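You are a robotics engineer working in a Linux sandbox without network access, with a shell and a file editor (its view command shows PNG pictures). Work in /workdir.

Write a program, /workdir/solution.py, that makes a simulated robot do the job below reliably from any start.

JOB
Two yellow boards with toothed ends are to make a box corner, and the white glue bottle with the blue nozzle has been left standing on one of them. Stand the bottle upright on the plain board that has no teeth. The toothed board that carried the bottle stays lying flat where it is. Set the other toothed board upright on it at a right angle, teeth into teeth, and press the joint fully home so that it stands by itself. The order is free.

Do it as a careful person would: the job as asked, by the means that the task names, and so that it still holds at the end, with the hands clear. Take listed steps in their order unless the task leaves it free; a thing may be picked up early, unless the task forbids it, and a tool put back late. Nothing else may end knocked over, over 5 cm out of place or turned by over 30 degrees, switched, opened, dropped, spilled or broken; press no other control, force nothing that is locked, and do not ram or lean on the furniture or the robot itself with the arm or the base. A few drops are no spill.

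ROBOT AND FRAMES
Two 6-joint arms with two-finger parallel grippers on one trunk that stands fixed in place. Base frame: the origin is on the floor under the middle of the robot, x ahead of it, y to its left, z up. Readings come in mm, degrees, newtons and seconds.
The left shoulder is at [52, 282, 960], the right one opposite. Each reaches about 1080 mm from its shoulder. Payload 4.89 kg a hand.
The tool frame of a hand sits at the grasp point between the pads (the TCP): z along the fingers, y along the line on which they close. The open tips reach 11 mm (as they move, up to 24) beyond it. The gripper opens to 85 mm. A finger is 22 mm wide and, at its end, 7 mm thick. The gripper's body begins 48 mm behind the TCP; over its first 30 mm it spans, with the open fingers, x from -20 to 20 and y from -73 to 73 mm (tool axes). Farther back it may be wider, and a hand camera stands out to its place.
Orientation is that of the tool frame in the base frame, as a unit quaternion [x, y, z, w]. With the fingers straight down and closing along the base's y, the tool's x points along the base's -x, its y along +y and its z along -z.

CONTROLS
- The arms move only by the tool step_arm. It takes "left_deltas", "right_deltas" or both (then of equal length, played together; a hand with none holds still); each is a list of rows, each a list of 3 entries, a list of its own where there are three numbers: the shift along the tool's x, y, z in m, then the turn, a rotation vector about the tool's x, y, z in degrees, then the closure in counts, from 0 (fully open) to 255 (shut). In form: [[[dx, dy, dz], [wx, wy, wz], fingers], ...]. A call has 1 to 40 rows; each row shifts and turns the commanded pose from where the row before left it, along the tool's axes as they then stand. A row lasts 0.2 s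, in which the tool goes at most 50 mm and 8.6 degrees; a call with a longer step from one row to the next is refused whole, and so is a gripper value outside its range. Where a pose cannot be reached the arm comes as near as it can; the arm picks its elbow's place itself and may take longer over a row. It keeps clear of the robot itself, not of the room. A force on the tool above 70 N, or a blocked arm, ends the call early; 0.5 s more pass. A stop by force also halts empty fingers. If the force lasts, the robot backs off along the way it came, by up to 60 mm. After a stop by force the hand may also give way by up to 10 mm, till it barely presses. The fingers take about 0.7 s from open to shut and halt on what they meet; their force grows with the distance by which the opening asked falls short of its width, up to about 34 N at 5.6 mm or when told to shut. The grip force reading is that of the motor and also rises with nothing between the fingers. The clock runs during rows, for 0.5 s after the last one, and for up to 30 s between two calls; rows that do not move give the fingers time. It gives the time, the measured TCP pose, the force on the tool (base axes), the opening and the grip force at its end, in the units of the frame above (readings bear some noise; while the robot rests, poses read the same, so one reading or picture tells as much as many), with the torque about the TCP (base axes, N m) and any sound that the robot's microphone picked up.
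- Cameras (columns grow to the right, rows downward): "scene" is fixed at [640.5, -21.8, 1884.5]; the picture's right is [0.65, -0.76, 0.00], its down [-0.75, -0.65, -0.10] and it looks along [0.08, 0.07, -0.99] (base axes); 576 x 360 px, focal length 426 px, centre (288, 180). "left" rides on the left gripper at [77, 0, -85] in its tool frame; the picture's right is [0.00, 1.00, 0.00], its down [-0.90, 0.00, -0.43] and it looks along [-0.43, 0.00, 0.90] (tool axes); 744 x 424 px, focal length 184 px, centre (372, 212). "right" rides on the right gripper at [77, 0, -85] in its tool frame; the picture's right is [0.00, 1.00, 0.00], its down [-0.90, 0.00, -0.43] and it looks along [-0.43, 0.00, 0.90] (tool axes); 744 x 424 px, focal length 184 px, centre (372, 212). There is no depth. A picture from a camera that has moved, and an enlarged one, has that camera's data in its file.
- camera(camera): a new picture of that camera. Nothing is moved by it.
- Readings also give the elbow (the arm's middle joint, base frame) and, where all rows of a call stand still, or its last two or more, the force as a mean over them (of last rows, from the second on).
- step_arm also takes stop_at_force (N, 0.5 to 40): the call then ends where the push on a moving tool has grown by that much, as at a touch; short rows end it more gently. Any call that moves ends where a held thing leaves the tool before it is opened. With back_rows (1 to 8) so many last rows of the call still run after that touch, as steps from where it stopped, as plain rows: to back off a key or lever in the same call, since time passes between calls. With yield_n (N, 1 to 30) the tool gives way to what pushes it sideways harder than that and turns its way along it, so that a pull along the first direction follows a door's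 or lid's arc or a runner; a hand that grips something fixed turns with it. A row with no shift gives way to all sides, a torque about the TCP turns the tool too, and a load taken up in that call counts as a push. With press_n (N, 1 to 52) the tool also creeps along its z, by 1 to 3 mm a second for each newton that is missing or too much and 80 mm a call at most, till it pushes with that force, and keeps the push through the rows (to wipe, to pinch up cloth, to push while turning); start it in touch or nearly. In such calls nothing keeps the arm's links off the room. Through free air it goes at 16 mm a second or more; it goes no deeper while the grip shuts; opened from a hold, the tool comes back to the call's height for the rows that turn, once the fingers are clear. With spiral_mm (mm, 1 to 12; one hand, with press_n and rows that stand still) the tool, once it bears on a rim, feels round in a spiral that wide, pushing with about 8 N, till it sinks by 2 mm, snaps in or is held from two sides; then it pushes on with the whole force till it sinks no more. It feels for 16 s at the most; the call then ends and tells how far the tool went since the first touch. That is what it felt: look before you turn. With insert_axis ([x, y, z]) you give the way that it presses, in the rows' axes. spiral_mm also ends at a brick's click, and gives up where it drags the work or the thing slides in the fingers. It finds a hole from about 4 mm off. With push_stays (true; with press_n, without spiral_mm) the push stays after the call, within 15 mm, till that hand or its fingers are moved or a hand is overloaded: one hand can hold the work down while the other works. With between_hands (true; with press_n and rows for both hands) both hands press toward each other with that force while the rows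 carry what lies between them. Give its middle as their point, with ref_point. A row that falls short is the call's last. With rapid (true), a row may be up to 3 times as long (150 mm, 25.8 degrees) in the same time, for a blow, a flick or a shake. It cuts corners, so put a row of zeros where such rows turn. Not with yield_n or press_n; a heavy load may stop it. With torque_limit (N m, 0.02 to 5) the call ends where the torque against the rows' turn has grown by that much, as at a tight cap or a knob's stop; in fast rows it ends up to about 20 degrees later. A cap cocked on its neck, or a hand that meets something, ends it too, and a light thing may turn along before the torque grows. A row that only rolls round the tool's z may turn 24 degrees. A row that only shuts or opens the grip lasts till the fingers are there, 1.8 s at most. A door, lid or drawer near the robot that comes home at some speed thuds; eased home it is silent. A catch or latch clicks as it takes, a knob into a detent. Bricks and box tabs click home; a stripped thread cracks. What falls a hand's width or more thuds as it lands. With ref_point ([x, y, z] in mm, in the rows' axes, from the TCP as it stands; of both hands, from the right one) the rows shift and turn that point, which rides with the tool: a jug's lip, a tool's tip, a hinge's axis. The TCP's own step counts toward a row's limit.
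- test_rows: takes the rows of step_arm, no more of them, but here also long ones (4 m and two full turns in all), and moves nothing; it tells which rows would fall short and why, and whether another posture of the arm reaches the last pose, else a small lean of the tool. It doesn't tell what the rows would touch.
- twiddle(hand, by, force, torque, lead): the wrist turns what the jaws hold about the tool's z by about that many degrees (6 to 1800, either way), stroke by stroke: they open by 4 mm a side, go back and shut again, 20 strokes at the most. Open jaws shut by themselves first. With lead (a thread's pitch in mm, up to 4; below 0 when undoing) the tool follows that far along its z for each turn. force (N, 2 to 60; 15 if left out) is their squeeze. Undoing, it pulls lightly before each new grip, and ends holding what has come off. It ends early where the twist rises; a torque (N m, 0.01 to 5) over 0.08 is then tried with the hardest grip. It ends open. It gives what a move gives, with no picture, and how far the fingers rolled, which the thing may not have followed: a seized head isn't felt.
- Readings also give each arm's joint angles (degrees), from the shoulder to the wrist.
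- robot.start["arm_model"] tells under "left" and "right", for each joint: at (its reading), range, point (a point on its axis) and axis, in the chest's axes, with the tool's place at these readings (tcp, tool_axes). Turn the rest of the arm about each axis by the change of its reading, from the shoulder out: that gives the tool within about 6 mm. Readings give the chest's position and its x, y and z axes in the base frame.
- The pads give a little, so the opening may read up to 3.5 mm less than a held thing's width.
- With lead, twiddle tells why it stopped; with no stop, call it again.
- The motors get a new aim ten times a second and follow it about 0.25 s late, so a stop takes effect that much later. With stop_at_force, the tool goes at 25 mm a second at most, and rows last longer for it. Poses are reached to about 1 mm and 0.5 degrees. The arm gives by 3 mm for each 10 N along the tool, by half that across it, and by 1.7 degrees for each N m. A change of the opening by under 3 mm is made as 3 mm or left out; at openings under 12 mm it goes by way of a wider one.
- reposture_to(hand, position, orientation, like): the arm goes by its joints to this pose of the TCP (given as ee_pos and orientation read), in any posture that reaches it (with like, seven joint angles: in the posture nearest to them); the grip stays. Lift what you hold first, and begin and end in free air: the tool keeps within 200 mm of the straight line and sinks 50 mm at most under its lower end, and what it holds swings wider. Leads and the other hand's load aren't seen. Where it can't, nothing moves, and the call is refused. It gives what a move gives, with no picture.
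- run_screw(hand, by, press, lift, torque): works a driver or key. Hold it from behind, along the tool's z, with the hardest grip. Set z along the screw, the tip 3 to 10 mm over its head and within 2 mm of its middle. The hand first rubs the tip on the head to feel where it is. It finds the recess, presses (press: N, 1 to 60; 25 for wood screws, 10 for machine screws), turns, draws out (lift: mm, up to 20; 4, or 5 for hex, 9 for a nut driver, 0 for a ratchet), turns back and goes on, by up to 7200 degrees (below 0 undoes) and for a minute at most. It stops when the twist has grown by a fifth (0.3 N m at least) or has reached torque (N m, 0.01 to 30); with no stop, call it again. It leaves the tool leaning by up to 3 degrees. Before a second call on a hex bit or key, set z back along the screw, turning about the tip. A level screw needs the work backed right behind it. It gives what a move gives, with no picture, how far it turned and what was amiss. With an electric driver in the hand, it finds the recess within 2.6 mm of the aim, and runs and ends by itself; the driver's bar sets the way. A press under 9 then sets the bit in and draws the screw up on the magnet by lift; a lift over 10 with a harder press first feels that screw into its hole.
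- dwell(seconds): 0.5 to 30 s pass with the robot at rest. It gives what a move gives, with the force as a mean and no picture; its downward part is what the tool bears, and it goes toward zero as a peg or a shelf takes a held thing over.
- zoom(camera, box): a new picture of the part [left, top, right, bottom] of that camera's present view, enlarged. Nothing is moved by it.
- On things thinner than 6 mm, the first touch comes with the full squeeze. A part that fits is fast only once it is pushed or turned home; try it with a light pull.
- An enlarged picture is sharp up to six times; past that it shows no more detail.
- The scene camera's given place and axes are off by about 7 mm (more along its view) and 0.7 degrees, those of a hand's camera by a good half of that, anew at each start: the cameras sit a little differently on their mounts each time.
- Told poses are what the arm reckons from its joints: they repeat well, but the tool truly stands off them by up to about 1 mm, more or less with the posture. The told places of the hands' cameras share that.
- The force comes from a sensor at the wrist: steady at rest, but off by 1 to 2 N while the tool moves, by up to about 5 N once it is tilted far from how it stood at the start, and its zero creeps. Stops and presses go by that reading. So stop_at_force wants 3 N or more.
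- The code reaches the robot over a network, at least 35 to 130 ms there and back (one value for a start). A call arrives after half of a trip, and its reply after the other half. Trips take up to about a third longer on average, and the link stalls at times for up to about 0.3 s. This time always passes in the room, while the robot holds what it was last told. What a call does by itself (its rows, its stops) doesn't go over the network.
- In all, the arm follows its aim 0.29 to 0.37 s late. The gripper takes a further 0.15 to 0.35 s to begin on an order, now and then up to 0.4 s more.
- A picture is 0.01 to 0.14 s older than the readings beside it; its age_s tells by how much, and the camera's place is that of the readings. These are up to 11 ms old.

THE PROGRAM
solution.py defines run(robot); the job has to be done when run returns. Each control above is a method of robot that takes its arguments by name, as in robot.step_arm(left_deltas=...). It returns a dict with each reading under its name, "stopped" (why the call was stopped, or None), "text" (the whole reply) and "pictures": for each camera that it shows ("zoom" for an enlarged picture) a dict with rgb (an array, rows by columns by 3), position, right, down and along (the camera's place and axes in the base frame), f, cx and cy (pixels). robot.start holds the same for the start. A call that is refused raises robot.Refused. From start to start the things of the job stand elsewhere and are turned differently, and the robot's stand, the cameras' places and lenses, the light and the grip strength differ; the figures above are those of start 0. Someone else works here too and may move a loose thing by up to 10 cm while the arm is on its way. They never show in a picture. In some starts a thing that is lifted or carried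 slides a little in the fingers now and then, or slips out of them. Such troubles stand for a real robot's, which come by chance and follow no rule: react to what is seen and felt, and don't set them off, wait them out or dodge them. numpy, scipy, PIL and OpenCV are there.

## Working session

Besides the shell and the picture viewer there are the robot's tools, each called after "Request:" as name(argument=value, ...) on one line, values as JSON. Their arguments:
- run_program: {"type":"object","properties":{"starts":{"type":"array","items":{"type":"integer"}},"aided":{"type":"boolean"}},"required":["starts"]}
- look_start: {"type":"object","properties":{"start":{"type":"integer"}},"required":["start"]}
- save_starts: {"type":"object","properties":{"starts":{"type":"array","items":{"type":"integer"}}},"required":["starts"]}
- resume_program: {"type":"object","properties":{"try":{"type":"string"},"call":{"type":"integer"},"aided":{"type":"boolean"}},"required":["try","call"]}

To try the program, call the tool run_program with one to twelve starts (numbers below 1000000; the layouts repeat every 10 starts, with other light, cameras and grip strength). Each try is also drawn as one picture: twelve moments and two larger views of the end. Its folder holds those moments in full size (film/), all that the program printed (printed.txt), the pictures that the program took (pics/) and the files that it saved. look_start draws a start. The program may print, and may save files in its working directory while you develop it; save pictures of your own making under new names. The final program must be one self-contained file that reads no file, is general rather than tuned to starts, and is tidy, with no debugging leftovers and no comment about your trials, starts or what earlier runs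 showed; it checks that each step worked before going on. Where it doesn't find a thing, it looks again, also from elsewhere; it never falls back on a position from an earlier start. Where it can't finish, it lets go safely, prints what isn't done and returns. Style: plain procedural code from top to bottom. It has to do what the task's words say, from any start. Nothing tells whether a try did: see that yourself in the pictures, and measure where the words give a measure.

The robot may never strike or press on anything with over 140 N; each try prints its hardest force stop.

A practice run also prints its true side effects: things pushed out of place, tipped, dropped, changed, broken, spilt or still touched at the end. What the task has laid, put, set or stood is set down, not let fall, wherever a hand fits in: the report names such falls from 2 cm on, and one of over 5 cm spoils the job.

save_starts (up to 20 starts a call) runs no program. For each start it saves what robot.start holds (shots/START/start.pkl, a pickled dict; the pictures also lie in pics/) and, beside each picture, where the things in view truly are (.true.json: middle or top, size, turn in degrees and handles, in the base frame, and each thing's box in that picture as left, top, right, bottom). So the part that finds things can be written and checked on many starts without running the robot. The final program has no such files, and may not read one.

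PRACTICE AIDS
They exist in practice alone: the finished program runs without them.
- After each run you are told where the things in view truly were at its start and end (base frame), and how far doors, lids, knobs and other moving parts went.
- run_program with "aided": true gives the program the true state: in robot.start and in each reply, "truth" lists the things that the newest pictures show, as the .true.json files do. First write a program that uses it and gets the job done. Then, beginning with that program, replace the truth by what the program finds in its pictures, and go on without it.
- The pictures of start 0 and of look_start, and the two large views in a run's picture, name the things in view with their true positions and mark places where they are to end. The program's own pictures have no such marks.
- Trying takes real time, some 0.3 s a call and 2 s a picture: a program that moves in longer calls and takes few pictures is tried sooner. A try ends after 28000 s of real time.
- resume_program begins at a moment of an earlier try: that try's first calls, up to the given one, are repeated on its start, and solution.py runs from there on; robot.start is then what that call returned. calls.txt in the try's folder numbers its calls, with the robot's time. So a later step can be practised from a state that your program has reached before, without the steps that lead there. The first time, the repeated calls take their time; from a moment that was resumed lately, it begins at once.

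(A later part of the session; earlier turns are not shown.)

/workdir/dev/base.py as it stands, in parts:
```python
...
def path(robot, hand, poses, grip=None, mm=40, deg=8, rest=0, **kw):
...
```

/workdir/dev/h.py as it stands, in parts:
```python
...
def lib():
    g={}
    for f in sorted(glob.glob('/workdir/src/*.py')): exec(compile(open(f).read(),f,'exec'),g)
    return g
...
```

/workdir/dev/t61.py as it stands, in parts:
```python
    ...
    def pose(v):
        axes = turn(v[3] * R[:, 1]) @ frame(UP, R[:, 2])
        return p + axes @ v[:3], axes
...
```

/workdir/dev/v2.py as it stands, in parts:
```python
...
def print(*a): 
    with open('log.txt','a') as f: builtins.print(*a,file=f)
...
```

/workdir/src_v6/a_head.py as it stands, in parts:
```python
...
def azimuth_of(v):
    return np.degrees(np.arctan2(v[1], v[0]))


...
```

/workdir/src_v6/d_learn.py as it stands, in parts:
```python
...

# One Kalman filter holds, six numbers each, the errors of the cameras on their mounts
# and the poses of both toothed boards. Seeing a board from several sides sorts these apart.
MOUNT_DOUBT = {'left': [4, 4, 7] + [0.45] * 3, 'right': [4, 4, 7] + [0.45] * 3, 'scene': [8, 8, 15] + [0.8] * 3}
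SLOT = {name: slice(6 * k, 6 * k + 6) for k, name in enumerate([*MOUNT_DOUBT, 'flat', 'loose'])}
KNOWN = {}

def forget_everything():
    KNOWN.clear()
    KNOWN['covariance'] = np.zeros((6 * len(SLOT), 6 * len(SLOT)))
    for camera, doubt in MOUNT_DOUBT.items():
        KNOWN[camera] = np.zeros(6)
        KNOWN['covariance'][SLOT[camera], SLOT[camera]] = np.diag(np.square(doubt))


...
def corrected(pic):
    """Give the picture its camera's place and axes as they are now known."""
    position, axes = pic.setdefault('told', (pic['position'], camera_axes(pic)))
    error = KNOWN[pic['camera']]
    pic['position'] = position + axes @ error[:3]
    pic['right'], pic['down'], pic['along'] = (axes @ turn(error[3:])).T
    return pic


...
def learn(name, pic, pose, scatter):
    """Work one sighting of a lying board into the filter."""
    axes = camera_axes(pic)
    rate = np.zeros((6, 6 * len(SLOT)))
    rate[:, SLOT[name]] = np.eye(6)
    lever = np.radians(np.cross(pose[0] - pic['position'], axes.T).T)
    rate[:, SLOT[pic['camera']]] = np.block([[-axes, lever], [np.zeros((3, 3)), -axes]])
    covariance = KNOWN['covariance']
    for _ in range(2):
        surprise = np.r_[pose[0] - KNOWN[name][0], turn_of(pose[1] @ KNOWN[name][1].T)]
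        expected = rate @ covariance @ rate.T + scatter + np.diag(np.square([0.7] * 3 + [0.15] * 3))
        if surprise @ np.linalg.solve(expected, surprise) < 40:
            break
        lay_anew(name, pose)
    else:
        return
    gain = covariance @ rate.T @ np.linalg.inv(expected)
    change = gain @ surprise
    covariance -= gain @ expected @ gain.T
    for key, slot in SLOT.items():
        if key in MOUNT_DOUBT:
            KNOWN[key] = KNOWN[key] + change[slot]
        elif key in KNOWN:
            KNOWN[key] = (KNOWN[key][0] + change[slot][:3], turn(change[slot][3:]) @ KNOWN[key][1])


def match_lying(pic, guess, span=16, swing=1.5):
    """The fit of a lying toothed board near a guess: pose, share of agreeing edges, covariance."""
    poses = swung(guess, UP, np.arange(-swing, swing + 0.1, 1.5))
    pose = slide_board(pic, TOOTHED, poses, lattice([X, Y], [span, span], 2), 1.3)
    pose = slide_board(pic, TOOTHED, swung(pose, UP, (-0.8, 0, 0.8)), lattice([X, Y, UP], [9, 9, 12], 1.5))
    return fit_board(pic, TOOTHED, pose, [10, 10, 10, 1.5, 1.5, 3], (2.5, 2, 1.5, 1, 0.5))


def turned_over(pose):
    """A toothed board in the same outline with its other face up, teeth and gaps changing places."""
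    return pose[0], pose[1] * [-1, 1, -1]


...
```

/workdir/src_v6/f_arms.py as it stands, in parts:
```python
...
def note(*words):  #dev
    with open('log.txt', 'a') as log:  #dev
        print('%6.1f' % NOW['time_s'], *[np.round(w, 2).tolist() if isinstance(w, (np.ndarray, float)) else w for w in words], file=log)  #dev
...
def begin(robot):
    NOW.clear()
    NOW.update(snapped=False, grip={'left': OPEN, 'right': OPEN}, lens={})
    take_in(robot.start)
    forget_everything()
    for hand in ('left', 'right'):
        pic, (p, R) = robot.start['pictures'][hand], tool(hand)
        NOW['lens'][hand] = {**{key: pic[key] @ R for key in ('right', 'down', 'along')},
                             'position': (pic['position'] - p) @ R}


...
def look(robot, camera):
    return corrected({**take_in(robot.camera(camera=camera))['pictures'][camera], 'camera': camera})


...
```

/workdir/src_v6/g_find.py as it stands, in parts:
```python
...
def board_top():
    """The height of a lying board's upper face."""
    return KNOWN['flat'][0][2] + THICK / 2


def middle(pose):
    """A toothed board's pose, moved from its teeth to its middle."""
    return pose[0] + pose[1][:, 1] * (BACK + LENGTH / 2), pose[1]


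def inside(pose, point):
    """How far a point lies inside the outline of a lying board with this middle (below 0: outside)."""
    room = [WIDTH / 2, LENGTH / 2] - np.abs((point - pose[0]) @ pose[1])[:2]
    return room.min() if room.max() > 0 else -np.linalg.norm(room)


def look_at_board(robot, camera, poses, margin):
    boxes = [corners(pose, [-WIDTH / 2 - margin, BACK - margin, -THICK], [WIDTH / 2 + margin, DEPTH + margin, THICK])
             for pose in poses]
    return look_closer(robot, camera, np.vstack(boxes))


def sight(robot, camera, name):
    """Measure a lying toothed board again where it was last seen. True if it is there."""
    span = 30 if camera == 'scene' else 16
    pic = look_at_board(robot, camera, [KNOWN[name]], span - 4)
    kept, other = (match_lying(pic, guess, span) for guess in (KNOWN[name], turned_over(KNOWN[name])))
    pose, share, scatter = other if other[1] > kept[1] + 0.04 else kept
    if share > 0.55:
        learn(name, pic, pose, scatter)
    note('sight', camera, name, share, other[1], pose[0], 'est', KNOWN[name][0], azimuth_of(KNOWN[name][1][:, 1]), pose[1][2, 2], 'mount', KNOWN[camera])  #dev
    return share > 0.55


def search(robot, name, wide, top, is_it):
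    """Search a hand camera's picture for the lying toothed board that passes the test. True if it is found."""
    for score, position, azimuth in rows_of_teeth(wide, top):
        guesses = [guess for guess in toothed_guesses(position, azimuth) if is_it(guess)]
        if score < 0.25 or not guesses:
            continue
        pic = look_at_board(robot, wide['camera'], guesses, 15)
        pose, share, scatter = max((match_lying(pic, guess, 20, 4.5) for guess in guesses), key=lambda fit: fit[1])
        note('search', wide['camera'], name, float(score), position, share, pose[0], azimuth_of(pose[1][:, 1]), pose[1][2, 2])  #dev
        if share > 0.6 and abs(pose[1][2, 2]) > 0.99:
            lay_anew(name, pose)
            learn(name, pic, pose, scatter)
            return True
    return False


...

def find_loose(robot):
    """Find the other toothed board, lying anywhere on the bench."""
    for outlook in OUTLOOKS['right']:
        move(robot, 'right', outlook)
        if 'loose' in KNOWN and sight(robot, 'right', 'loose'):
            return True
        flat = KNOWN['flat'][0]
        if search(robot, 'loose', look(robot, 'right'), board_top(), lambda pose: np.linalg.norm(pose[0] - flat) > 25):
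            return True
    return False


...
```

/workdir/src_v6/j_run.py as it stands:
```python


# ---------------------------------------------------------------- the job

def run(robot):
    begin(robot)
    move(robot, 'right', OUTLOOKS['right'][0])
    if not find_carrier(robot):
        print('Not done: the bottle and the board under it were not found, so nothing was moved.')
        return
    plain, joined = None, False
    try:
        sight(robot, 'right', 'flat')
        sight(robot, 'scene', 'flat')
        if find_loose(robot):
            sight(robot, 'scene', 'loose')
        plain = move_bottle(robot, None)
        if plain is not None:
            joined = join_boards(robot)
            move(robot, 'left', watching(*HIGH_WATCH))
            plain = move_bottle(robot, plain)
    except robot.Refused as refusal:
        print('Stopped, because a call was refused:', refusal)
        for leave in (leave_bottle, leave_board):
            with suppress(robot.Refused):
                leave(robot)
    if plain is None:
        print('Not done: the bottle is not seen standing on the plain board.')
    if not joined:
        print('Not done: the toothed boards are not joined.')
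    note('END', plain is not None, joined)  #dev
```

```bash
cd /workdir; python3 - <<'E'
def sub(path, old, new):
    t=open(path).read(); assert t.count(old)==1,(path,old); open(path,'w').write(t.replace(old,new))
sub('src/g_find.py',"if share > 0.6 and abs(pose[1][2, 2]) > 0.99:","if share > 0.6 and abs(pose[1][2, 2]) > 0.99 and is_it(pose):")
sub('src/g_find.py','''        flat = KNOWN['flat'][0]
        if search(robot, 'loose', look(robot, 'right'), board_top(), lambda pose: np.linalg.norm(pose[0] - flat) > 25):
''','''        flat = middle(KNOWN['flat'])
        if search(robot, 'loose', look(robot, 'right'), board_top(), lambda pose: inside(flat, pose[0]) < -5):
''')
sub('src/g_find.py','''    span = 30 if camera == 'scene' else 16
    pic = look_at_board(robot, camera, [KNOWN[name]], span - 4)
    kept, other = (match_lying(pic, guess, span) for guess in (KNOWN[name], turned_over(KNOWN[name])))
''','''    pic = look_at_board(robot, camera, [KNOWN[name]], 12)
    kept, other = (match_lying(pic, guess) for guess in (KNOWN[name], turned_over(KNOWN[name])))
''')
sub('src/j_run.py','''        sight(robot, 'scene', 'flat')
        if find_loose(robot):
            sight(robot, 'scene', 'loose')
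''','''        find_loose(robot)
''')
sub('src/d_learn.py','''# One Kalman filter holds, six numbers each, the errors of the cameras on their mounts
# and the poses of both toothed boards. Seeing a board from several sides sorts these apart.
MOUNT_DOUBT = {'left': [4, 4, 7] + [0.45] * 3, 'right': [4, 4, 7] + [0.45] * 3, 'scene': [8, 8, 15] + [0.8] * 3}
SLOT = {name: slice(6 * k, 6 * k + 6) for k, name in enumerate([*MOUNT_DOUBT, 'flat', 'loose'])}
''','''# One Kalman filter holds, six numbers each, the errors of the hands' cameras on their mounts
# and the poses of both toothed boards. Seeing a board from several sides sorts these apart.
HANDS = ('left', 'right')
MOUNT_DOUBT = [4, 4, 7, 0.45, 0.45, 0.45]
SLOT = {name: slice(6 * k, 6 * k + 6) for k, name in enumerate([*HANDS, 'flat', 'loose'])}
''')
sub('src/d_learn.py','''    for camera, doubt in MOUNT_DOUBT.items():
        KNOWN[camera] = np.zeros(6)
        KNOWN['covariance'][SLOT[camera], SLOT[camera]] = np.diag(np.square(doubt))
''','''    for hand in HANDS:
        KNOWN[hand] = np.zeros(6)
        KNOWN['covariance'][SLOT[hand], SLOT[hand]] = np.diag(np.square(MOUNT_DOUBT))
''')
sub('src/d_learn.py',"error = KNOWN[pic['camera']]","error = KNOWN.get(pic['camera'], np.zeros(6))")
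sub('src/d_learn.py',"if key in MOUNT_DOUBT:","if key in HANDS:")
sub('src/f_arms.py',"for hand in ('left', 'right'):","for hand in HANDS:")
E
grep -n "scene" src/*.py; python3 dev/build.py
python3 - <<'E'
# how good is the uncalibrated overhead camera for the plain board?
import sys; sys.path.insert(0,'/workdir/dev')
from h import *
g=lib(); globals().update({k:v for k,v in g.items() if not k.startswith('__')})
import glob
for f in sorted(glob.glob('/workdir/runs/03[1-8]_start*/log.txt')):
    for l in open(f):
        if ' plain scene' in l: print(f[14:-8],l.rstrip())
E
```

```text
src/b_edges.py:20:    if pic['camera'] == 'scene':
src/f_arms.py:94:    if camera != 'scene':
src/h_carry.py:114:        plain = see_plain(robot, ['left', 'scene'], plain)
1297 lines
031_start63   10.6 plain scene [760.0, 276.0, 876.64] -> [760.61, 275.79, 876.11] -152.26 0.88
031_start63   53.1 plain scene [760.61, 275.79, 878.29] -> [763.38, 276.75, 878.09] -152.22 0.89
031_start66   10.7 plain scene [864.0, 328.0, 875.19] -> [864.54, 328.9, 874.91] 109.05 1.0
031_start66   56.5 plain scene [864.54, 328.9, 878.35] -> [863.78, 328.9, 877.73] 109.0 1.0
031_start66  164.4 plain scene [863.78, 328.9, 879.17] -> [862.9, 329.92, 878.33] 109.02 1.0
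033_start73   11.1 plain scene [762.0, 274.0, 882.05] -> [760.84, 275.93, 880.75] -151.65 0.99
033_start73   45.9 plain scene [760.84, 275.93, 878.92] -> [761.5, 275.5, 878.69] -151.75 1.0
033_start73   87.6 plain scene [761.5, 275.5, 878.93] -> [761.34, 275.19, 878.65] -151.77 0.95
033_start73  219.9 plain scene [761.34, 275.19, 879.44] -> [759.75, 275.51, 879.39] -151.94 0.95
033_start76  152.1 plain scene [863.26, 329.31, 879.04] -> [862.94, 329.53, 879.14] 109.08 1.0
034_start83   11.2 plain scene [754.0, 288.0, 876.54] -> [759.46, 277.64, 876.86] -152.22 0.85
035_start146   10.9 plain scene [864.0, 330.0, 874.4] -> [863.26, 330.14, 873.74] 109.16 1.0
035_start146   56.1 plain scene [863.26, 330.14, 878.75] -> [862.12, 328.79, 877.59] 109.03 1.0
035_start146  160.7 plain scene [862.12, 328.79, 879.21] -> [862.62, 328.96, 877.95] 108.97 1.0
035_start196  144.5 plain scene [863.73, 329.46, 879.17] -> [863.53, 329.0, 878.68] 108.91 0.93
035_start93   11.6 plain scene [764.0, 276.0, 874.68] -> [764.95, 276.98, 875.55] -152.1 0.99
035_start93   59.6 plain scene [764.95, 276.98, 879.37] -> [761.99, 275.13, 879.84] -152.1 0.99
037_start6   11.4 plain scene [860.0, 328.0, 879.24] -> [860.99, 329.01, 879.42] 108.93 0.91
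037_start6   99.6 plain scene [864.49, 329.85, 879.44] -> [863.25, 329.83, 879.6] 109.07 0.84
038_start202    9.6 plain scene [812.0, 484.0, 867.66] -> [812.05, 483.81, 868.41] 107.02 1.0
038_start206   10.4 plain scene [864.0, 328.0, 877.38] -> [863.96, 328.82, 877.49] 108.97 0.99
038_start206   53.9 plain scene [863.96, 328.82, 879.72] -> [863.33, 327.36, 879.75] 109.01 0.95
```

```bash
cd /workdir; cp src_v6/{d_learn,j_run,f_arms}.py src/; python3 - <<'E'
def sub(path, old, new):
    t=open(path).read(); assert t.count(old)==1,(path,old); open(path,'w').write(t.replace(old,new))
t=open('src/g_find.py').read()
a=t.index('def sight('); b=t.index('def search(')
t=t[:a]+'''def sight(robot, camera, name):
    """Measure a lying toothed board again where it was last seen. True if it is there.

    Only a hand's camera sees the teeth well enough to tell which face is up.
    """
    span = 30 if camera == 'scene' else 16
    pic = look_at_board(robot, camera, [KNOWN[name]], span - 4)
    kept = match_lying(pic, KNOWN[name], span)
    other = kept if camera == 'scene' else match_lying(pic, turned_over(KNOWN[name]), span)
    pose, share, scatter = other if other[1] > kept[1] + 0.04 else kept
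    if share > 0.55:
        learn(name, pic, pose, scatter)
    note('sight', camera, name, share, other[1], pose[0], 'est', KNOWN[name][0], azimuth_of(KNOWN[name][1][:, 1]), pose[1][2, 2], 'mount', KNOWN[camera])  #dev
    return share > 0.55


'''+t[b:]
open('src/g_find.py','w').write(t)
E
diff -r src_v6 src; python3 dev/build.py
```

```text
diff -r src_v6/g_find.py src/g_find.py
36c36,39
<     """Measure a lying toothed board again where it was last seen. True if it is there."""
---
>     """Measure a lying toothed board again where it was last seen. True if it is there.
> 
>     Only a hand's camera sees the teeth well enough to tell which face is up.
>     """
39c42,43
<     kept, other = (match_lying(pic, guess, span) for guess in (KNOWN[name], turned_over(KNOWN[name])))
---
>     kept = match_lying(pic, KNOWN[name], span)
>     other = kept if camera == 'scene' else match_lying(pic, turned_over(KNOWN[name]), span)
56c60
<         if share > 0.6 and abs(pose[1][2, 2]) > 0.99:
---
>         if share > 0.6 and abs(pose[1][2, 2]) > 0.99 and is_it(pose):
82,83c86,87
<         flat = KNOWN['flat'][0]
<         if search(robot, 'loose', look(robot, 'right'), board_top(), lambda pose: np.linalg.norm(pose[0] - flat) > 25):
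---
>         flat = middle(KNOWN['flat'])
>         if search(robot, 'loose', look(robot, 'right'), board_top(), lambda pose: inside(flat, pose[0]) < -5):
1303 lines
```

Request:
run_program(starts=[202,212,213,214,215,216,217,218,219,220,221,222])

```text
start 202: the program ran to its end; ended at 149 s after 122 calls; force stops 0; side effects: none; picture: runs/039_start202/film.png
truly, at the start (base frame, mm): glue bottle middle [760.0, 30.0, 976.0], turned -90.0 degrees; uncut blank middle [809.0, 482.0, 879.0], turned -72.0 degrees; yellow pine side board middle [747.0, -10.0, 879.0], turned -90.0 degrees
truly, at the end (base frame, mm): glue bottle middle [811.0, 481.0, 976.0], turned -57.0 degrees; uncut blank middle [809.0, 482.0, 879.0], turned -72.0 degrees; yellow pine side board middle [748.0, -10.0, 879.0], turned -90.0 degrees; yellow pine end board middle [748.0, -103.0, 973.0], turned -90.0 degrees

start 212: the program ran to its end; ended at 163 s after 130 calls; force stops 0; side effects: none; picture: runs/039_start212/film.png
truly, at the start (base frame, mm): glue bottle middle [760.0, 30.0, 976.0], turned -90.0 degrees; uncut blank middle [809.0, 482.0, 879.0], turned -72.0 degrees; yellow pine side board middle [747.0, -10.0, 879.0], turned -90.0 degrees
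truly, at the end (base frame, mm): glue bottle middle [815.0, 485.0, 976.0], turned -58.0 degrees; uncut blank middle [809.0, 482.0, 879.0], turned -72.0 degrees; yellow pine side board middle [748.0, -10.0, 879.0], turned -90.0 degrees; yellow pine end board middle [748.0, -103.0, 973.0], turned -90.0 degrees

start 213: the program ran to its end; ended at 173 s after 138 calls; force stops 0; side effects: none; picture: runs/039_start213/film.png
truly, at the start (base frame, mm): glue bottle middle [710.0, 30.0, 976.0], turned -90.0 degrees; uncut blank middle [762.0, 277.0, 879.0], turned -152.0 degrees; yellow pine side board middle [697.0, -10.0, 879.0], turned -90.0 degrees; yellow pine end board middle [865.0, -233.0, 879.0], turned 90.0 degrees
truly, at the end (base frame, mm): glue bottle middle [763.0, 275.0, 976.0], turned -72.0 degrees; uncut blank middle [762.0, 277.0, 879.0], turned -152.0 degrees; yellow pine side board middle [697.0, -10.0, 879.0], turned -90.0 degrees; yellow pine end board middle [697.0, -103.0, 973.0], turned -90.0 degrees

start 214: the program ran to its end; ended at 146 s after 122 calls; force stops 0; side effects: none; picture: runs/039_start214/film.png
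truly, at the start (base frame, mm): glue bottle middle [660.0, -20.0, 976.0], turned -90.0 degrees; uncut blank middle [744.0, 406.0, 879.0], turned -60.0 degrees; yellow pine side board middle [647.0, -60.0, 879.0], turned -90.0 degrees; yellow pine end board middle [815.0, -283.0, 879.0], turned 90.0 degrees
truly, at the end (base frame, mm): glue bottle middle [747.0, 399.0, 976.0], turned -61.0 degrees; uncut blank middle [744.0, 406.0, 879.0], turned -60.0 degrees; yellow pine side board middle [648.0, -60.0, 879.0], turned -90.0 degrees; yellow pine end board middle [648.0, -153.0, 973.0], turned -90.0 degrees

start 215: the program ran to its end; ended at 144 s after 110 calls; force stops 0; side effects: none; picture: runs/039_start215/film.png
truly, at the start (base frame, mm): glue bottle middle [710.0, -20.0, 976.0], turned -90.0 degrees; uncut blank middle [745.0, 256.0, 879.0], turned 89.0 degrees; yellow pine side board middle [697.0, -60.0, 879.0], turned -90.0 degrees
truly, at the end (base frame, mm): glue bottle middle [745.0, 255.0, 976.0], turned -75.0 degrees; uncut blank middle [745.0, 256.0, 879.0], turned 89.0 degrees; yellow pine side board middle [698.0, -60.0, 879.0], turned -90.0 degrees; yellow pine end board middle [699.0, -153.0, 973.0], turned -90.0 degrees

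start 216: the program ran to its end; ended at 149 s after 126 calls; force stops 0; side effects: none; picture: runs/039_start216/film.png
truly, at the start (base frame, mm): glue bottle middle [760.0, 80.0, 976.0], turned -90.0 degrees; uncut blank middle [863.0, 329.0, 879.0], turned 109.0 degrees; yellow pine side board middle [747.0, 40.0, 879.0], turned -90.0 degrees
truly, at the end (base frame, mm): glue bottle middle [869.0, 318.0, 976.0], turned -69.0 degrees; uncut blank middle [863.0, 329.0, 879.0], turned 109.0 degrees; yellow pine side board middle [747.0, 41.0, 879.0], turned -90.0 degrees; yellow pine end board middle [747.0, -53.0, 973.0], turned -90.0 degrees

start 217: the program ran to its end; ended at 152 s after 116 calls; force stops 0; side effects: none; picture: runs/039_start217/film.png
truly, at the start (base frame, mm): glue bottle middle [710.0, 30.0, 976.0], turned -90.0 degrees; uncut blank middle [854.0, 377.0, 879.0], turned 51.0 degrees; yellow pine side board middle [697.0, -10.0, 879.0], turned -90.0 degrees; yellow pine end board middle [865.0, -233.0, 879.0], turned 90.0 degrees
truly, at the end (base frame, mm): glue bottle middle [859.0, 365.0, 976.0], turned -65.0 degrees; uncut blank middle [854.0, 377.0, 879.0], turned 52.0 degrees; yellow pine side board middle [698.0, -10.0, 879.0], turned -90.0 degrees; yellow pine end board middle [698.0, -103.0, 973.0], turned -90.0 degrees

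start 218: the program ran to its end; ended at 139 s after 112 calls; force stops 0; side effects: none; picture: runs/039_start218/film.png
truly, at the start (base frame, mm): glue bottle middle [760.0, 80.0, 976.0], turned -90.0 degrees; uncut blank middle [822.0, 318.0, 879.0], turned 52.0 degrees; yellow pine side board middle [747.0, 40.0, 879.0], turned -90.0 degrees
truly, at the end (base frame, mm): glue bottle middle [827.0, 315.0, 976.0], turned -70.0 degrees; uncut blank middle [822.0, 318.0, 879.0], turned 52.0 degrees; yellow pine side board middle [748.0, 43.0, 879.0], turned -90.0 degrees; yellow pine end board middle [748.0, -50.0, 973.0], turned -90.0 degrees

start 219: the program ran to its end; ended at 165 s after 128 calls; force stops 0; side effects: none; picture: runs/039_start219/film.png
truly, at the start (base frame, mm): glue bottle middle [710.0, 30.0, 976.0], turned -90.0 degrees; uncut blank middle [761.0, 308.0, 879.0], turned -148.0 degrees; yellow pine side board middle [697.0, -10.0, 879.0], turned -90.0 degrees; yellow pine end board middle [865.0, -233.0, 879.0], turned 90.0 degrees
truly, at the end (base frame, mm): glue bottle middle [764.0, 304.0, 976.0], turned -70.0 degrees; uncut blank middle [761.0, 308.0, 879.0], turned -148.0 degrees; yellow pine side board middle [698.0, -9.0, 879.0], turned -90.0 degrees; yellow pine end board middle [698.0, -103.0, 973.0], turned -90.0 degrees

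start 220: the program ran to its end; ended at 156 s after 120 calls; force stops 0; side effects: none; picture: runs/039_start220/film.png
truly, at the start (base frame, mm): glue bottle middle [710.0, 30.0, 976.0], turned -90.0 degrees; uncut blank middle [760.0, 303.0, 879.0], turned 12.0 degrees; yellow pine side board middle [697.0, -10.0, 879.0], turned -90.0 degrees
truly, at the end (base frame, mm): glue bottle middle [759.0, 306.0, 976.0], turned -71.0 degrees; uncut blank middle [760.0, 303.0, 879.0], turned 12.0 degrees; yellow pine side board middle [698.0, -10.0, 879.0], turned -90.0 degrees; yellow pine end board middle [698.0, -103.0, 973.0], turned -90.0 degrees

start 221: the program ran to its end; ended at 147 s after 112 calls; force stops 0; side effects: none; picture: runs/039_start221/film.png
truly, at the start (base frame, mm): glue bottle middle [710.0, -20.0, 976.0], turned -90.0 degrees; uncut blank middle [798.0, 259.0, 879.0], turned 179.0 degrees; yellow pine side board middle [697.0, -60.0, 879.0], turned -90.0 degrees
truly, at the end (base frame, mm): glue bottle middle [795.0, 255.0, 976.0], turned -74.0 degrees; uncut blank middle [798.0, 259.0, 879.0], turned 179.0 degrees; yellow pine side board middle [697.0, -60.0, 879.0], turned -90.0 degrees; yellow pine end board middle [697.0, -153.0, 973.0], turned -90.0 degrees

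start 222: the program ran to its end; ended at 152 s after 122 calls; force stops 0; side effects: none; picture: runs/039_start222/film.png
truly, at the start (base frame, mm): glue bottle middle [760.0, 30.0, 976.0], turned -90.0 degrees; uncut blank middle [809.0, 482.0, 879.0], turned -72.0 degrees; yellow pine side board middle [747.0, -10.0, 879.0], turned -90.0 degrees
truly, at the end (base frame, mm): glue bottle middle [808.0, 472.0, 976.0], turned -57.0 degrees; uncut blank middle [809.0, 482.0, 879.0], turned -72.0 degrees; yellow pine side board middle [747.0, -10.0, 879.0], turned -90.0 degrees; yellow pine end board middle [747.0, -103.0, 973.0], turned -90.0 degrees
```

```bash
cd /workdir; rm -rf src_v7; cp -r src src_v7; cat > dev/scan2.py <<'E'
import sys,glob,re,numpy as np
num=lambda l:[float(x) for x in re.findall(r'-?\d+\.?\d*',l)]
for d in sorted(sum([glob.glob('/workdir/runs/'+a+'_*') for a in sys.argv[1:]],[]),key=lambda d:(d.split('/')[-1][:3],int(d.split('start')[1]))):
    L=open(d+'/log.txt').read().splitlines(); A=[]
    def flag(c,t):
        if c: A.append(t)
    flag('END True True' not in L[-1],'NOT DONE')
    s=[float(l.split()[4]) for l in L if ' sight ' in l]; flag(min(s)<0.72,'sight %.2f'%min(s))
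    n=sum(' search ' in l for l in L); flag(n>2,'search x%d'%n)
    n=sum(' first spot' in l for l in L); flag(n>1,'spot x%d'%n)
    n=sum(' survey ' in l for l in L); flag(n>4,'survey x%d'%n)
    n=sum(' survey ' in l and 'None' in l for l in L); flag(n,'blind x%d'%n)
    n=sum('leftview' in l for l in L); flag(n!=1,'leftview x%d'%n)
    H=[num(l) for l in L if ' held [' in l]; flag(max(abs(h[4]) for h in H)>5.5,'lean %.0f'%max(abs(h[4]) for h in H))
    flag(max(h[5] for h in H)>0.6,'heldmis %.2f'%max(h[5] for h in H)); flag(any('held None' in l or 'bottle None' in l for l in L),'lost bottle')
    flag(min(h[3] for h in H)<-104,'deep %.0f'%min(h[3] for h in H))
    B=[num(l)[-1] for l in L if ' bottle [' in l or 'two views' in l]; flag(max(B)>0.75,'bmis %.2f'%max(B))
    U=[num(l) for l in L if ' upright ' in l]
    if U:
        flag(min(u[10] for u in U)<0.74,'up %.2f'%min(u[10] for u in U))
        sl=['%.0fs z%.0f:%+.0f'%(v[0],v[3],v[6]-v[3]) for v in U[:-1] if abs(v[6]-v[3])>8]; flag(sl,str(sl))
    J=[l for l in L if ' joint ' in l]
    if J:
        flag(len(J)>12,'joint x%d'%len(J)); m=min(float(l.split()[-1]) for l in J); flag(m<0.72,'fl %.2f'%m)
        flag(max(np.abs(num(J[-1])[1:4]))>1.5,'end %s'%num(J[-1])[1:4])
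    h=[l.split(':')[1].strip() for l in L if 'heard' in l]; flag(h!=['snap'] and h!=['a snap'],str(h))
    st=[l.split()[0] for l in L if 'stopped' in l and 'as much' not in l]; flag(st,'stops %s'%st)
    if A: print(d.split('/')[-1],L[-1].split()[0],'; '.join(A))
E
python3 dev/scan2.py 038 039
```

```text
038_start200 152.0 joint x15
038_start201 164.5 sight 0.71; joint x15
038_start202 208.8 NOT DONE; sight 0.08; leftview x0; []; stops ['77.6', '94.9', '111.3', '128.0', '145.4', '165.0', '180.1', '199.4']
038_start203 149.8 joint x14
038_start205 154.5 ['106s z23:-23']
038_start208 147.8 ['111s z24:-24']
038_start209 194.1 joint x29
039_start202 148.4 sight 0.59
039_start213 171.9 ['110s z25:-24']; joint x17
039_start216 148.8 ['104s z21:-16']
039_start219 164.2 joint x15
```

Request:
run_program(starts=[223,224,225,226,227,228,229,230,231,232,233,234])

```text
start 223: the program ran to its end; ended at 209 s after 178 calls; force stops 0; side effects: none; picture: runs/040_start223/film.png
truly, at the start (base frame, mm): glue bottle middle [710.0, 30.0, 976.0], turned -90.0 degrees; uncut blank middle [762.0, 277.0, 879.0], turned -152.0 degrees; yellow pine side board middle [697.0, -10.0, 879.0], turned -90.0 degrees; yellow pine end board middle [865.0, -233.0, 879.0], turned 90.0 degrees
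truly, at the end (base frame, mm): glue bottle middle [764.0, 273.0, 976.0], turned -75.0 degrees; uncut blank middle [762.0, 277.0, 879.0], turned -152.0 degrees; yellow pine side board middle [699.0, -10.0, 879.0], turned -90.0 degrees; yellow pine end board middle [699.0, -103.0, 973.0], turned -90.0 degrees

start 224: the program ran to its end; ended at 153 s after 120 calls; force stops 0; side effects: none; picture: runs/040_start224/film.png
truly, at the start (base frame, mm): glue bottle middle [660.0, -20.0, 976.0], turned -90.0 degrees; uncut blank middle [744.0, 406.0, 879.0], turned -59.0 degrees; yellow pine side board middle [647.0, -60.0, 879.0], turned -90.0 degrees; yellow pine end board middle [815.0, -283.0, 879.0], turned 90.0 degrees
truly, at the end (base frame, mm): glue bottle middle [745.0, 399.0, 976.0], turned -62.0 degrees; uncut blank middle [744.0, 406.0, 879.0], turned -59.0 degrees; yellow pine side board middle [648.0, -60.0, 879.0], turned -90.0 degrees; yellow pine end board middle [648.0, -153.0, 973.0], turned -90.0 degrees

start 225: the program ran to its end; ended at 150 s after 114 calls; force stops 0; side effects: none; picture: runs/040_start225/film.png
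truly, at the start (base frame, mm): glue bottle middle [710.0, -20.0, 976.0], turned -90.0 degrees; uncut blank middle [745.0, 256.0, 879.0], turned 89.0 degrees; yellow pine side board middle [697.0, -60.0, 879.0], turned -90.0 degrees; yellow pine end board middle [865.0, -283.0, 879.0], turned 90.0 degrees
truly, at the end (base frame, mm): glue bottle middle [748.0, 249.0, 976.0], turned -74.0 degrees; uncut blank middle [745.0, 256.0, 879.0], turned 89.0 degrees; yellow pine side board middle [698.0, -60.0, 879.0], turned -90.0 degrees; yellow pine end board middle [698.0, -153.0, 973.0], turned -90.0 degrees

start 226: the program ran to its end; ended at 143 s after 111 calls; force stops 0; side effects: none; picture: runs/040_start226/film.png
truly, at the start (base frame, mm): glue bottle middle [760.0, 80.0, 976.0], turned -90.0 degrees; uncut blank middle [863.0, 329.0, 879.0], turned 109.0 degrees; yellow pine side board middle [747.0, 40.0, 879.0], turned -90.0 degrees
truly, at the end (base frame, mm): glue bottle middle [862.0, 330.0, 976.0], turned -69.0 degrees; uncut blank middle [863.0, 329.0, 879.0], turned 109.0 degrees; yellow pine side board middle [748.0, 40.0, 879.0], turned -90.0 degrees; yellow pine end board middle [748.0, -53.0, 973.0], turned -90.0 degrees

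start 227: the program ran to its end; ended at 154 s after 118 calls; force stops 0; side effects: none; picture: runs/040_start227/film.png
truly, at the start (base frame, mm): glue bottle middle [710.0, 30.0, 976.0], turned -90.0 degrees; uncut blank middle [854.0, 377.0, 879.0], turned 51.0 degrees; yellow pine side board middle [697.0, -10.0, 879.0], turned -90.0 degrees; yellow pine end board middle [865.0, -233.0, 879.0], turned 90.0 degrees
truly, at the end (base frame, mm): glue bottle middle [859.0, 372.0, 976.0], turned -65.0 degrees; uncut blank middle [854.0, 377.0, 879.0], turned 51.0 degrees; yellow pine side board middle [698.0, -10.0, 879.0], turned -90.0 degrees; yellow pine end board middle [698.0, -103.0, 973.0], turned -90.0 degrees

start 228: the program ran to its end; ended at 150 s after 117 calls; force stops 0; side effects: none; picture: runs/040_start228/film.png
truly, at the start (base frame, mm): glue bottle middle [760.0, 80.0, 976.0], turned -90.0 degrees; uncut blank middle [822.0, 318.0, 879.0], turned 52.0 degrees; yellow pine side board middle [747.0, 40.0, 879.0], turned -90.0 degrees
truly, at the end (base frame, mm): glue bottle middle [821.0, 318.0, 976.0], turned -66.0 degrees; uncut blank middle [822.0, 318.0, 879.0], turned 52.0 degrees; yellow pine side board middle [748.0, 41.0, 879.0], turned -90.0 degrees; yellow pine end board middle [748.0, -53.0, 973.0], turned -90.0 degrees

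start 229: the program ran to its end; ended at 147 s after 114 calls; force stops 0; side effects: none; picture: runs/040_start229/film.png
truly, at the start (base frame, mm): glue bottle middle [710.0, 30.0, 976.0], turned -90.0 degrees; uncut blank middle [761.0, 308.0, 879.0], turned -148.0 degrees; yellow pine side board middle [697.0, -10.0, 879.0], turned -90.0 degrees
truly, at the end (base frame, mm): glue bottle middle [765.0, 306.0, 976.0], turned -71.0 degrees; uncut blank middle [761.0, 308.0, 879.0], turned -148.0 degrees; yellow pine side board middle [698.0, -7.0, 879.0], turned -90.0 degrees; yellow pine end board middle [697.0, -100.0, 973.0], turned -90.0 degrees

start 230: the program ran to its end; ended at 138 s after 110 calls; force stops 0; side effects: none; picture: runs/040_start230/film.png
truly, at the start (base frame, mm): glue bottle middle [710.0, 30.0, 976.0], turned -90.0 degrees; uncut blank middle [760.0, 303.0, 879.0], turned 12.0 degrees; yellow pine side board middle [697.0, -10.0, 879.0], turned -90.0 degrees; yellow pine end board middle [865.0, -233.0, 879.0], turned 90.0 degrees
truly, at the end (base frame, mm): glue bottle middle [760.0, 303.0, 976.0], turned -70.0 degrees; uncut blank middle [760.0, 303.0, 879.0], turned 12.0 degrees; yellow pine side board middle [698.0, -10.0, 879.0], turned -90.0 degrees; yellow pine end board middle [698.0, -103.0, 973.0], turned -90.0 degrees

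start 231: the program ran to its end; ended at 139 s after 112 calls; force stops 0; side effects: none; picture: runs/040_start231/film.png
truly, at the start (base frame, mm): glue bottle middle [710.0, -20.0, 976.0], turned -90.0 degrees; uncut blank middle [798.0, 259.0, 879.0], turned 179.0 degrees; yellow pine side board middle [697.0, -60.0, 879.0], turned -90.0 degrees; yellow pine end board middle [865.0, -283.0, 879.0], turned 90.0 degrees
truly, at the end (base frame, mm): glue bottle middle [798.0, 255.0, 976.0], turned -74.0 degrees; uncut blank middle [798.0, 259.0, 879.0], turned 178.0 degrees; yellow pine side board middle [697.0, -60.0, 879.0], turned -90.0 degrees; yellow pine end board middle [698.0, -153.0, 973.0], turned -90.0 degrees

start 232: the program ran to its end; ended at 236 s after 198 calls; force stops 0; side effects: none; picture: runs/040_start232/film.png
truly, at the start (base frame, mm): glue bottle middle [760.0, 30.0, 976.0], turned -90.0 degrees; uncut blank middle [809.0, 482.0, 879.0], turned -72.0 degrees; yellow pine side board middle [747.0, -10.0, 879.0], turned -90.0 degrees
truly, at the end (base frame, mm): glue bottle middle [813.0, 475.0, 976.0], turned -56.0 degrees; uncut blank middle [809.0, 482.0, 879.0], turned -72.0 degrees; yellow pine side board middle [747.0, -9.0, 879.0], turned -90.0 degrees; yellow pine end board middle [747.0, -103.0, 973.0], turned -90.0 degrees

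start 233: the program ran to its end; ended at 148 s after 124 calls; force stops 0; side effects: none; picture: runs/040_start233/film.png
truly, at the start (base frame, mm): glue bottle middle [710.0, 30.0, 976.0], turned -90.0 degrees; uncut blank middle [762.0, 277.0, 879.0], turned -152.0 degrees; yellow pine side board middle [697.0, -10.0, 879.0], turned -90.0 degrees
truly, at the end (base frame, mm): glue bottle middle [767.0, 275.0, 976.0], turned -72.0 degrees; uncut blank middle [762.0, 277.0, 879.0], turned -152.0 degrees; yellow pine side board middle [698.0, -10.0, 879.0], turned -90.0 degrees; yellow pine end board middle [698.0, -103.0, 973.0], turned -90.0 degrees

start 234: the program ran to its end; ended at 159 s after 120 calls; force stops 0; side effects: none; picture: runs/040_start234/film.png
truly, at the start (base frame, mm): glue bottle middle [660.0, -20.0, 976.0], turned -90.0 degrees; uncut blank middle [744.0, 406.0, 879.0], turned -60.0 degrees; yellow pine side board middle [647.0, -60.0, 879.0], turned -90.0 degrees; yellow pine end board middle [815.0, -283.0, 879.0], turned 90.0 degrees
truly, at the end (base frame, mm): glue bottle middle [747.0, 402.0, 976.0], turned -61.0 degrees; uncut blank middle [744.0, 406.0, 879.0], turned -60.0 degrees; yellow pine side board middle [647.0, -60.0, 879.0], turned -90.0 degrees; yellow pine end board middle [647.0, -153.0, 973.0], turned -90.0 degrees
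```

Request:
run_program(starts=[235,236,237,238,239,240,241,242,243,244,245,246])

```text
start 235: the program ran to its end; ended at 157 s after 124 calls; force stops 0; side effects: none; picture: runs/041_start235/film.png
truly, at the start (base frame, mm): glue bottle middle [710.0, -20.0, 976.0], turned -90.0 degrees; uncut blank middle [745.0, 256.0, 879.0], turned 89.0 degrees; yellow pine side board middle [697.0, -60.0, 879.0], turned -90.0 degrees
truly, at the end (base frame, mm): glue bottle middle [749.0, 248.0, 976.0], turned -74.0 degrees; uncut blank middle [745.0, 256.0, 879.0], turned 89.0 degrees; yellow pine side board middle [697.0, -60.0, 879.0], turned -90.0 degrees; yellow pine end board middle [697.0, -153.0, 973.0], turned -90.0 degrees

start 236: the program ran to its end; ended at 145 s after 112 calls; force stops 0; side effects: none; picture: runs/041_start236/film.png
truly, at the start (base frame, mm): glue bottle middle [760.0, 80.0, 976.0], turned -90.0 degrees; uncut blank middle [863.0, 329.0, 879.0], turned 109.0 degrees; yellow pine side board middle [747.0, 40.0, 879.0], turned -90.0 degrees
truly, at the end (base frame, mm): glue bottle middle [864.0, 330.0, 976.0], turned -68.0 degrees; uncut blank middle [863.0, 329.0, 879.0], turned 109.0 degrees; yellow pine side board middle [747.0, 40.0, 879.0], turned -90.0 degrees; yellow pine end board middle [747.0, -53.0, 973.0], turned -90.0 degrees

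start 237: the program ran to its end; ended at 147 s after 122 calls; force stops 0; side effects: none; picture: runs/041_start237/film.png
truly, at the start (base frame, mm): glue bottle middle [710.0, 30.0, 976.0], turned -90.0 degrees; uncut blank middle [854.0, 377.0, 879.0], turned 51.0 degrees; yellow pine side board middle [697.0, -10.0, 879.0], turned -90.0 degrees; yellow pine end board middle [865.0, -233.0, 879.0], turned 90.0 degrees
truly, at the end (base frame, mm): glue bottle middle [859.0, 370.0, 976.0], turned -65.0 degrees; uncut blank middle [854.0, 377.0, 879.0], turned 51.0 degrees; yellow pine side board middle [697.0, -10.0, 879.0], turned -90.0 degrees; yellow pine end board middle [698.0, -103.0, 973.0], turned -90.0 degrees

start 238: the program ran to its end; ended at 140 s after 110 calls; force stops 0; side effects: none; picture: runs/041_start238/film.png
truly, at the start (base frame, mm): glue bottle middle [760.0, 80.0, 976.0], turned -90.0 degrees; uncut blank middle [822.0, 318.0, 879.0], turned 52.0 degrees; yellow pine side board middle [747.0, 40.0, 879.0], turned -90.0 degrees
truly, at the end (base frame, mm): glue bottle middle [827.0, 313.0, 976.0], turned -65.0 degrees; uncut blank middle [822.0, 318.0, 879.0], turned 52.0 degrees; yellow pine side board middle [749.0, 41.0, 879.0], turned -90.0 degrees; yellow pine end board middle [748.0, -52.0, 973.0], turned -90.0 degrees

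start 239: the program ran to its end; ended at 144 s after 112 calls; force stops 0; side effects: none; picture: runs/041_start239/film.png
truly, at the start (base frame, mm): glue bottle middle [710.0, 30.0, 976.0], turned -90.0 degrees; uncut blank middle [761.0, 308.0, 879.0], turned -148.0 degrees; yellow pine side board middle [697.0, -10.0, 879.0], turned -90.0 degrees
truly, at the end (base frame, mm): glue bottle middle [764.0, 304.0, 976.0], turned -70.0 degrees; uncut blank middle [761.0, 308.0, 879.0], turned -148.0 degrees; yellow pine side board middle [697.0, -10.0, 879.0], turned -90.0 degrees; yellow pine end board middle [697.0, -103.0, 973.0], turned -90.0 degrees

start 240: the program ran to its end; ended at 159 s after 121 calls; force stops 0; side effects: none; picture: runs/041_start240/film.png
truly, at the start (base frame, mm): glue bottle middle [710.0, 30.0, 976.0], turned -90.0 degrees; uncut blank middle [760.0, 303.0, 879.0], turned 12.0 degrees; yellow pine side board middle [697.0, -10.0, 879.0], turned -90.0 degrees
truly, at the end (base frame, mm): glue bottle middle [761.0, 301.0, 976.0], turned -70.0 degrees; uncut blank middle [760.0, 303.0, 879.0], turned 12.0 degrees; yellow pine side board middle [698.0, -10.0, 879.0], turned -90.0 degrees; yellow pine end board middle [698.0, -103.0, 973.0], turned -90.0 degrees

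start 241: the program ran to its end; ended at 147 s after 121 calls; force stops 0; side effects: none; picture: runs/041_start241/film.png
truly, at the start (base frame, mm): glue bottle middle [710.0, -20.0, 976.0], turned -90.0 degrees; uncut blank middle [798.0, 259.0, 879.0], turned 179.0 degrees; yellow pine side board middle [697.0, -60.0, 879.0], turned -90.0 degrees; yellow pine end board middle [865.0, -283.0, 879.0], turned 90.0 degrees
truly, at the end (base frame, mm): glue bottle middle [801.0, 251.0, 976.0], turned -73.0 degrees; uncut blank middle [798.0, 259.0, 879.0], turned 178.0 degrees; yellow pine side board middle [698.0, -60.0, 879.0], turned -90.0 degrees; yellow pine end board middle [699.0, -153.0, 973.0], turned -90.0 degrees

start 242: the program ran to its end; ended at 149 s after 122 calls; force stops 0; side effects: none; picture: runs/041_start242/film.png
truly, at the start (base frame, mm): glue bottle middle [760.0, 30.0, 976.0], turned -90.0 degrees; uncut blank middle [809.0, 482.0, 879.0], turned -72.0 degrees; yellow pine side board middle [747.0, -10.0, 879.0], turned -90.0 degrees
truly, at the end (base frame, mm): glue bottle middle [816.0, 479.0, 976.0], turned -58.0 degrees; uncut blank middle [809.0, 482.0, 879.0], turned -72.0 degrees; yellow pine side board middle [747.0, -10.0, 879.0], turned -90.0 degrees; yellow pine end board middle [748.0, -103.0, 973.0], turned -90.0 degrees

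start 243: the program ran to its end; ended at 172 s after 144 calls; force stops 0; side effects: none; picture: runs/041_start243/film.png
truly, at the start (base frame, mm): glue bottle middle [710.0, 30.0, 976.0], turned -90.0 degrees; uncut blank middle [762.0, 277.0, 879.0], turned -152.0 degrees; yellow pine side board middle [697.0, -10.0, 879.0], turned -90.0 degrees
truly, at the end (base frame, mm): glue bottle middle [766.0, 269.0, 976.0], turned -73.0 degrees; uncut blank middle [762.0, 277.0, 879.0], turned -152.0 degrees; yellow pine side board middle [697.0, -10.0, 879.0], turned -90.0 degrees; yellow pine end board middle [697.0, -103.0, 973.0], turned -90.0 degrees

start 244: the program ran to its end; ended at 214 s after 170 calls; force stops 0; side effects: none; picture: runs/041_start244/film.png
truly, at the start (base frame, mm): glue bottle middle [660.0, -20.0, 976.0], turned -90.0 degrees; uncut blank middle [744.0, 406.0, 879.0], turned -59.0 degrees; yellow pine side board middle [647.0, -60.0, 879.0], turned -90.0 degrees; yellow pine end board middle [815.0, -283.0, 879.0], turned 90.0 degrees
truly, at the end (base frame, mm): glue bottle middle [749.0, 400.0, 976.0], turned -65.0 degrees; uncut blank middle [744.0, 406.0, 879.0], turned -59.0 degrees; yellow pine side board middle [647.0, -60.0, 879.0], turned -90.0 degrees; yellow pine end board middle [647.0, -153.0, 973.0], turned -90.0 degrees

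start 245: the program ran to its end; ended at 138 s after 110 calls; force stops 0; side effects: none; picture: runs/041_start245/film.png
truly, at the start (base frame, mm): glue bottle middle [710.0, -20.0, 976.0], turned -90.0 degrees; uncut blank middle [745.0, 256.0, 879.0], turned 89.0 degrees; yellow pine side board middle [697.0, -60.0, 879.0], turned -90.0 degrees; yellow pine end board middle [865.0, -283.0, 879.0], turned 90.0 degrees
truly, at the end (base frame, mm): glue bottle middle [743.0, 249.0, 976.0], turned -74.0 degrees; uncut blank middle [745.0, 256.0, 879.0], turned 89.0 degrees; yellow pine side board middle [697.0, -60.0, 879.0], turned -90.0 degrees; yellow pine end board middle [698.0, -153.0, 973.0], turned -90.0 degrees

start 246: the program ran to its end; ended at 146 s after 118 calls; force stops 0; side effects: none; picture: runs/041_start246/film.png
truly, at the start (base frame, mm): glue bottle middle [760.0, 80.0, 976.0], turned -90.0 degrees; uncut blank middle [863.0, 329.0, 879.0], turned 109.0 degrees; yellow pine side board middle [747.0, 40.0, 879.0], turned -90.0 degrees; yellow pine end board middle [915.0, -183.0, 879.0], turned 90.0 degrees
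truly, at the end (base frame, mm): glue bottle middle [859.0, 327.0, 976.0], turned -69.0 degrees; uncut blank middle [863.0, 329.0, 879.0], turned 109.0 degrees; yellow pine side board middle [748.0, 40.0, 879.0], turned -90.0 degrees; yellow pine end board middle [748.0, -53.0, 973.0], turned -90.0 degrees
```

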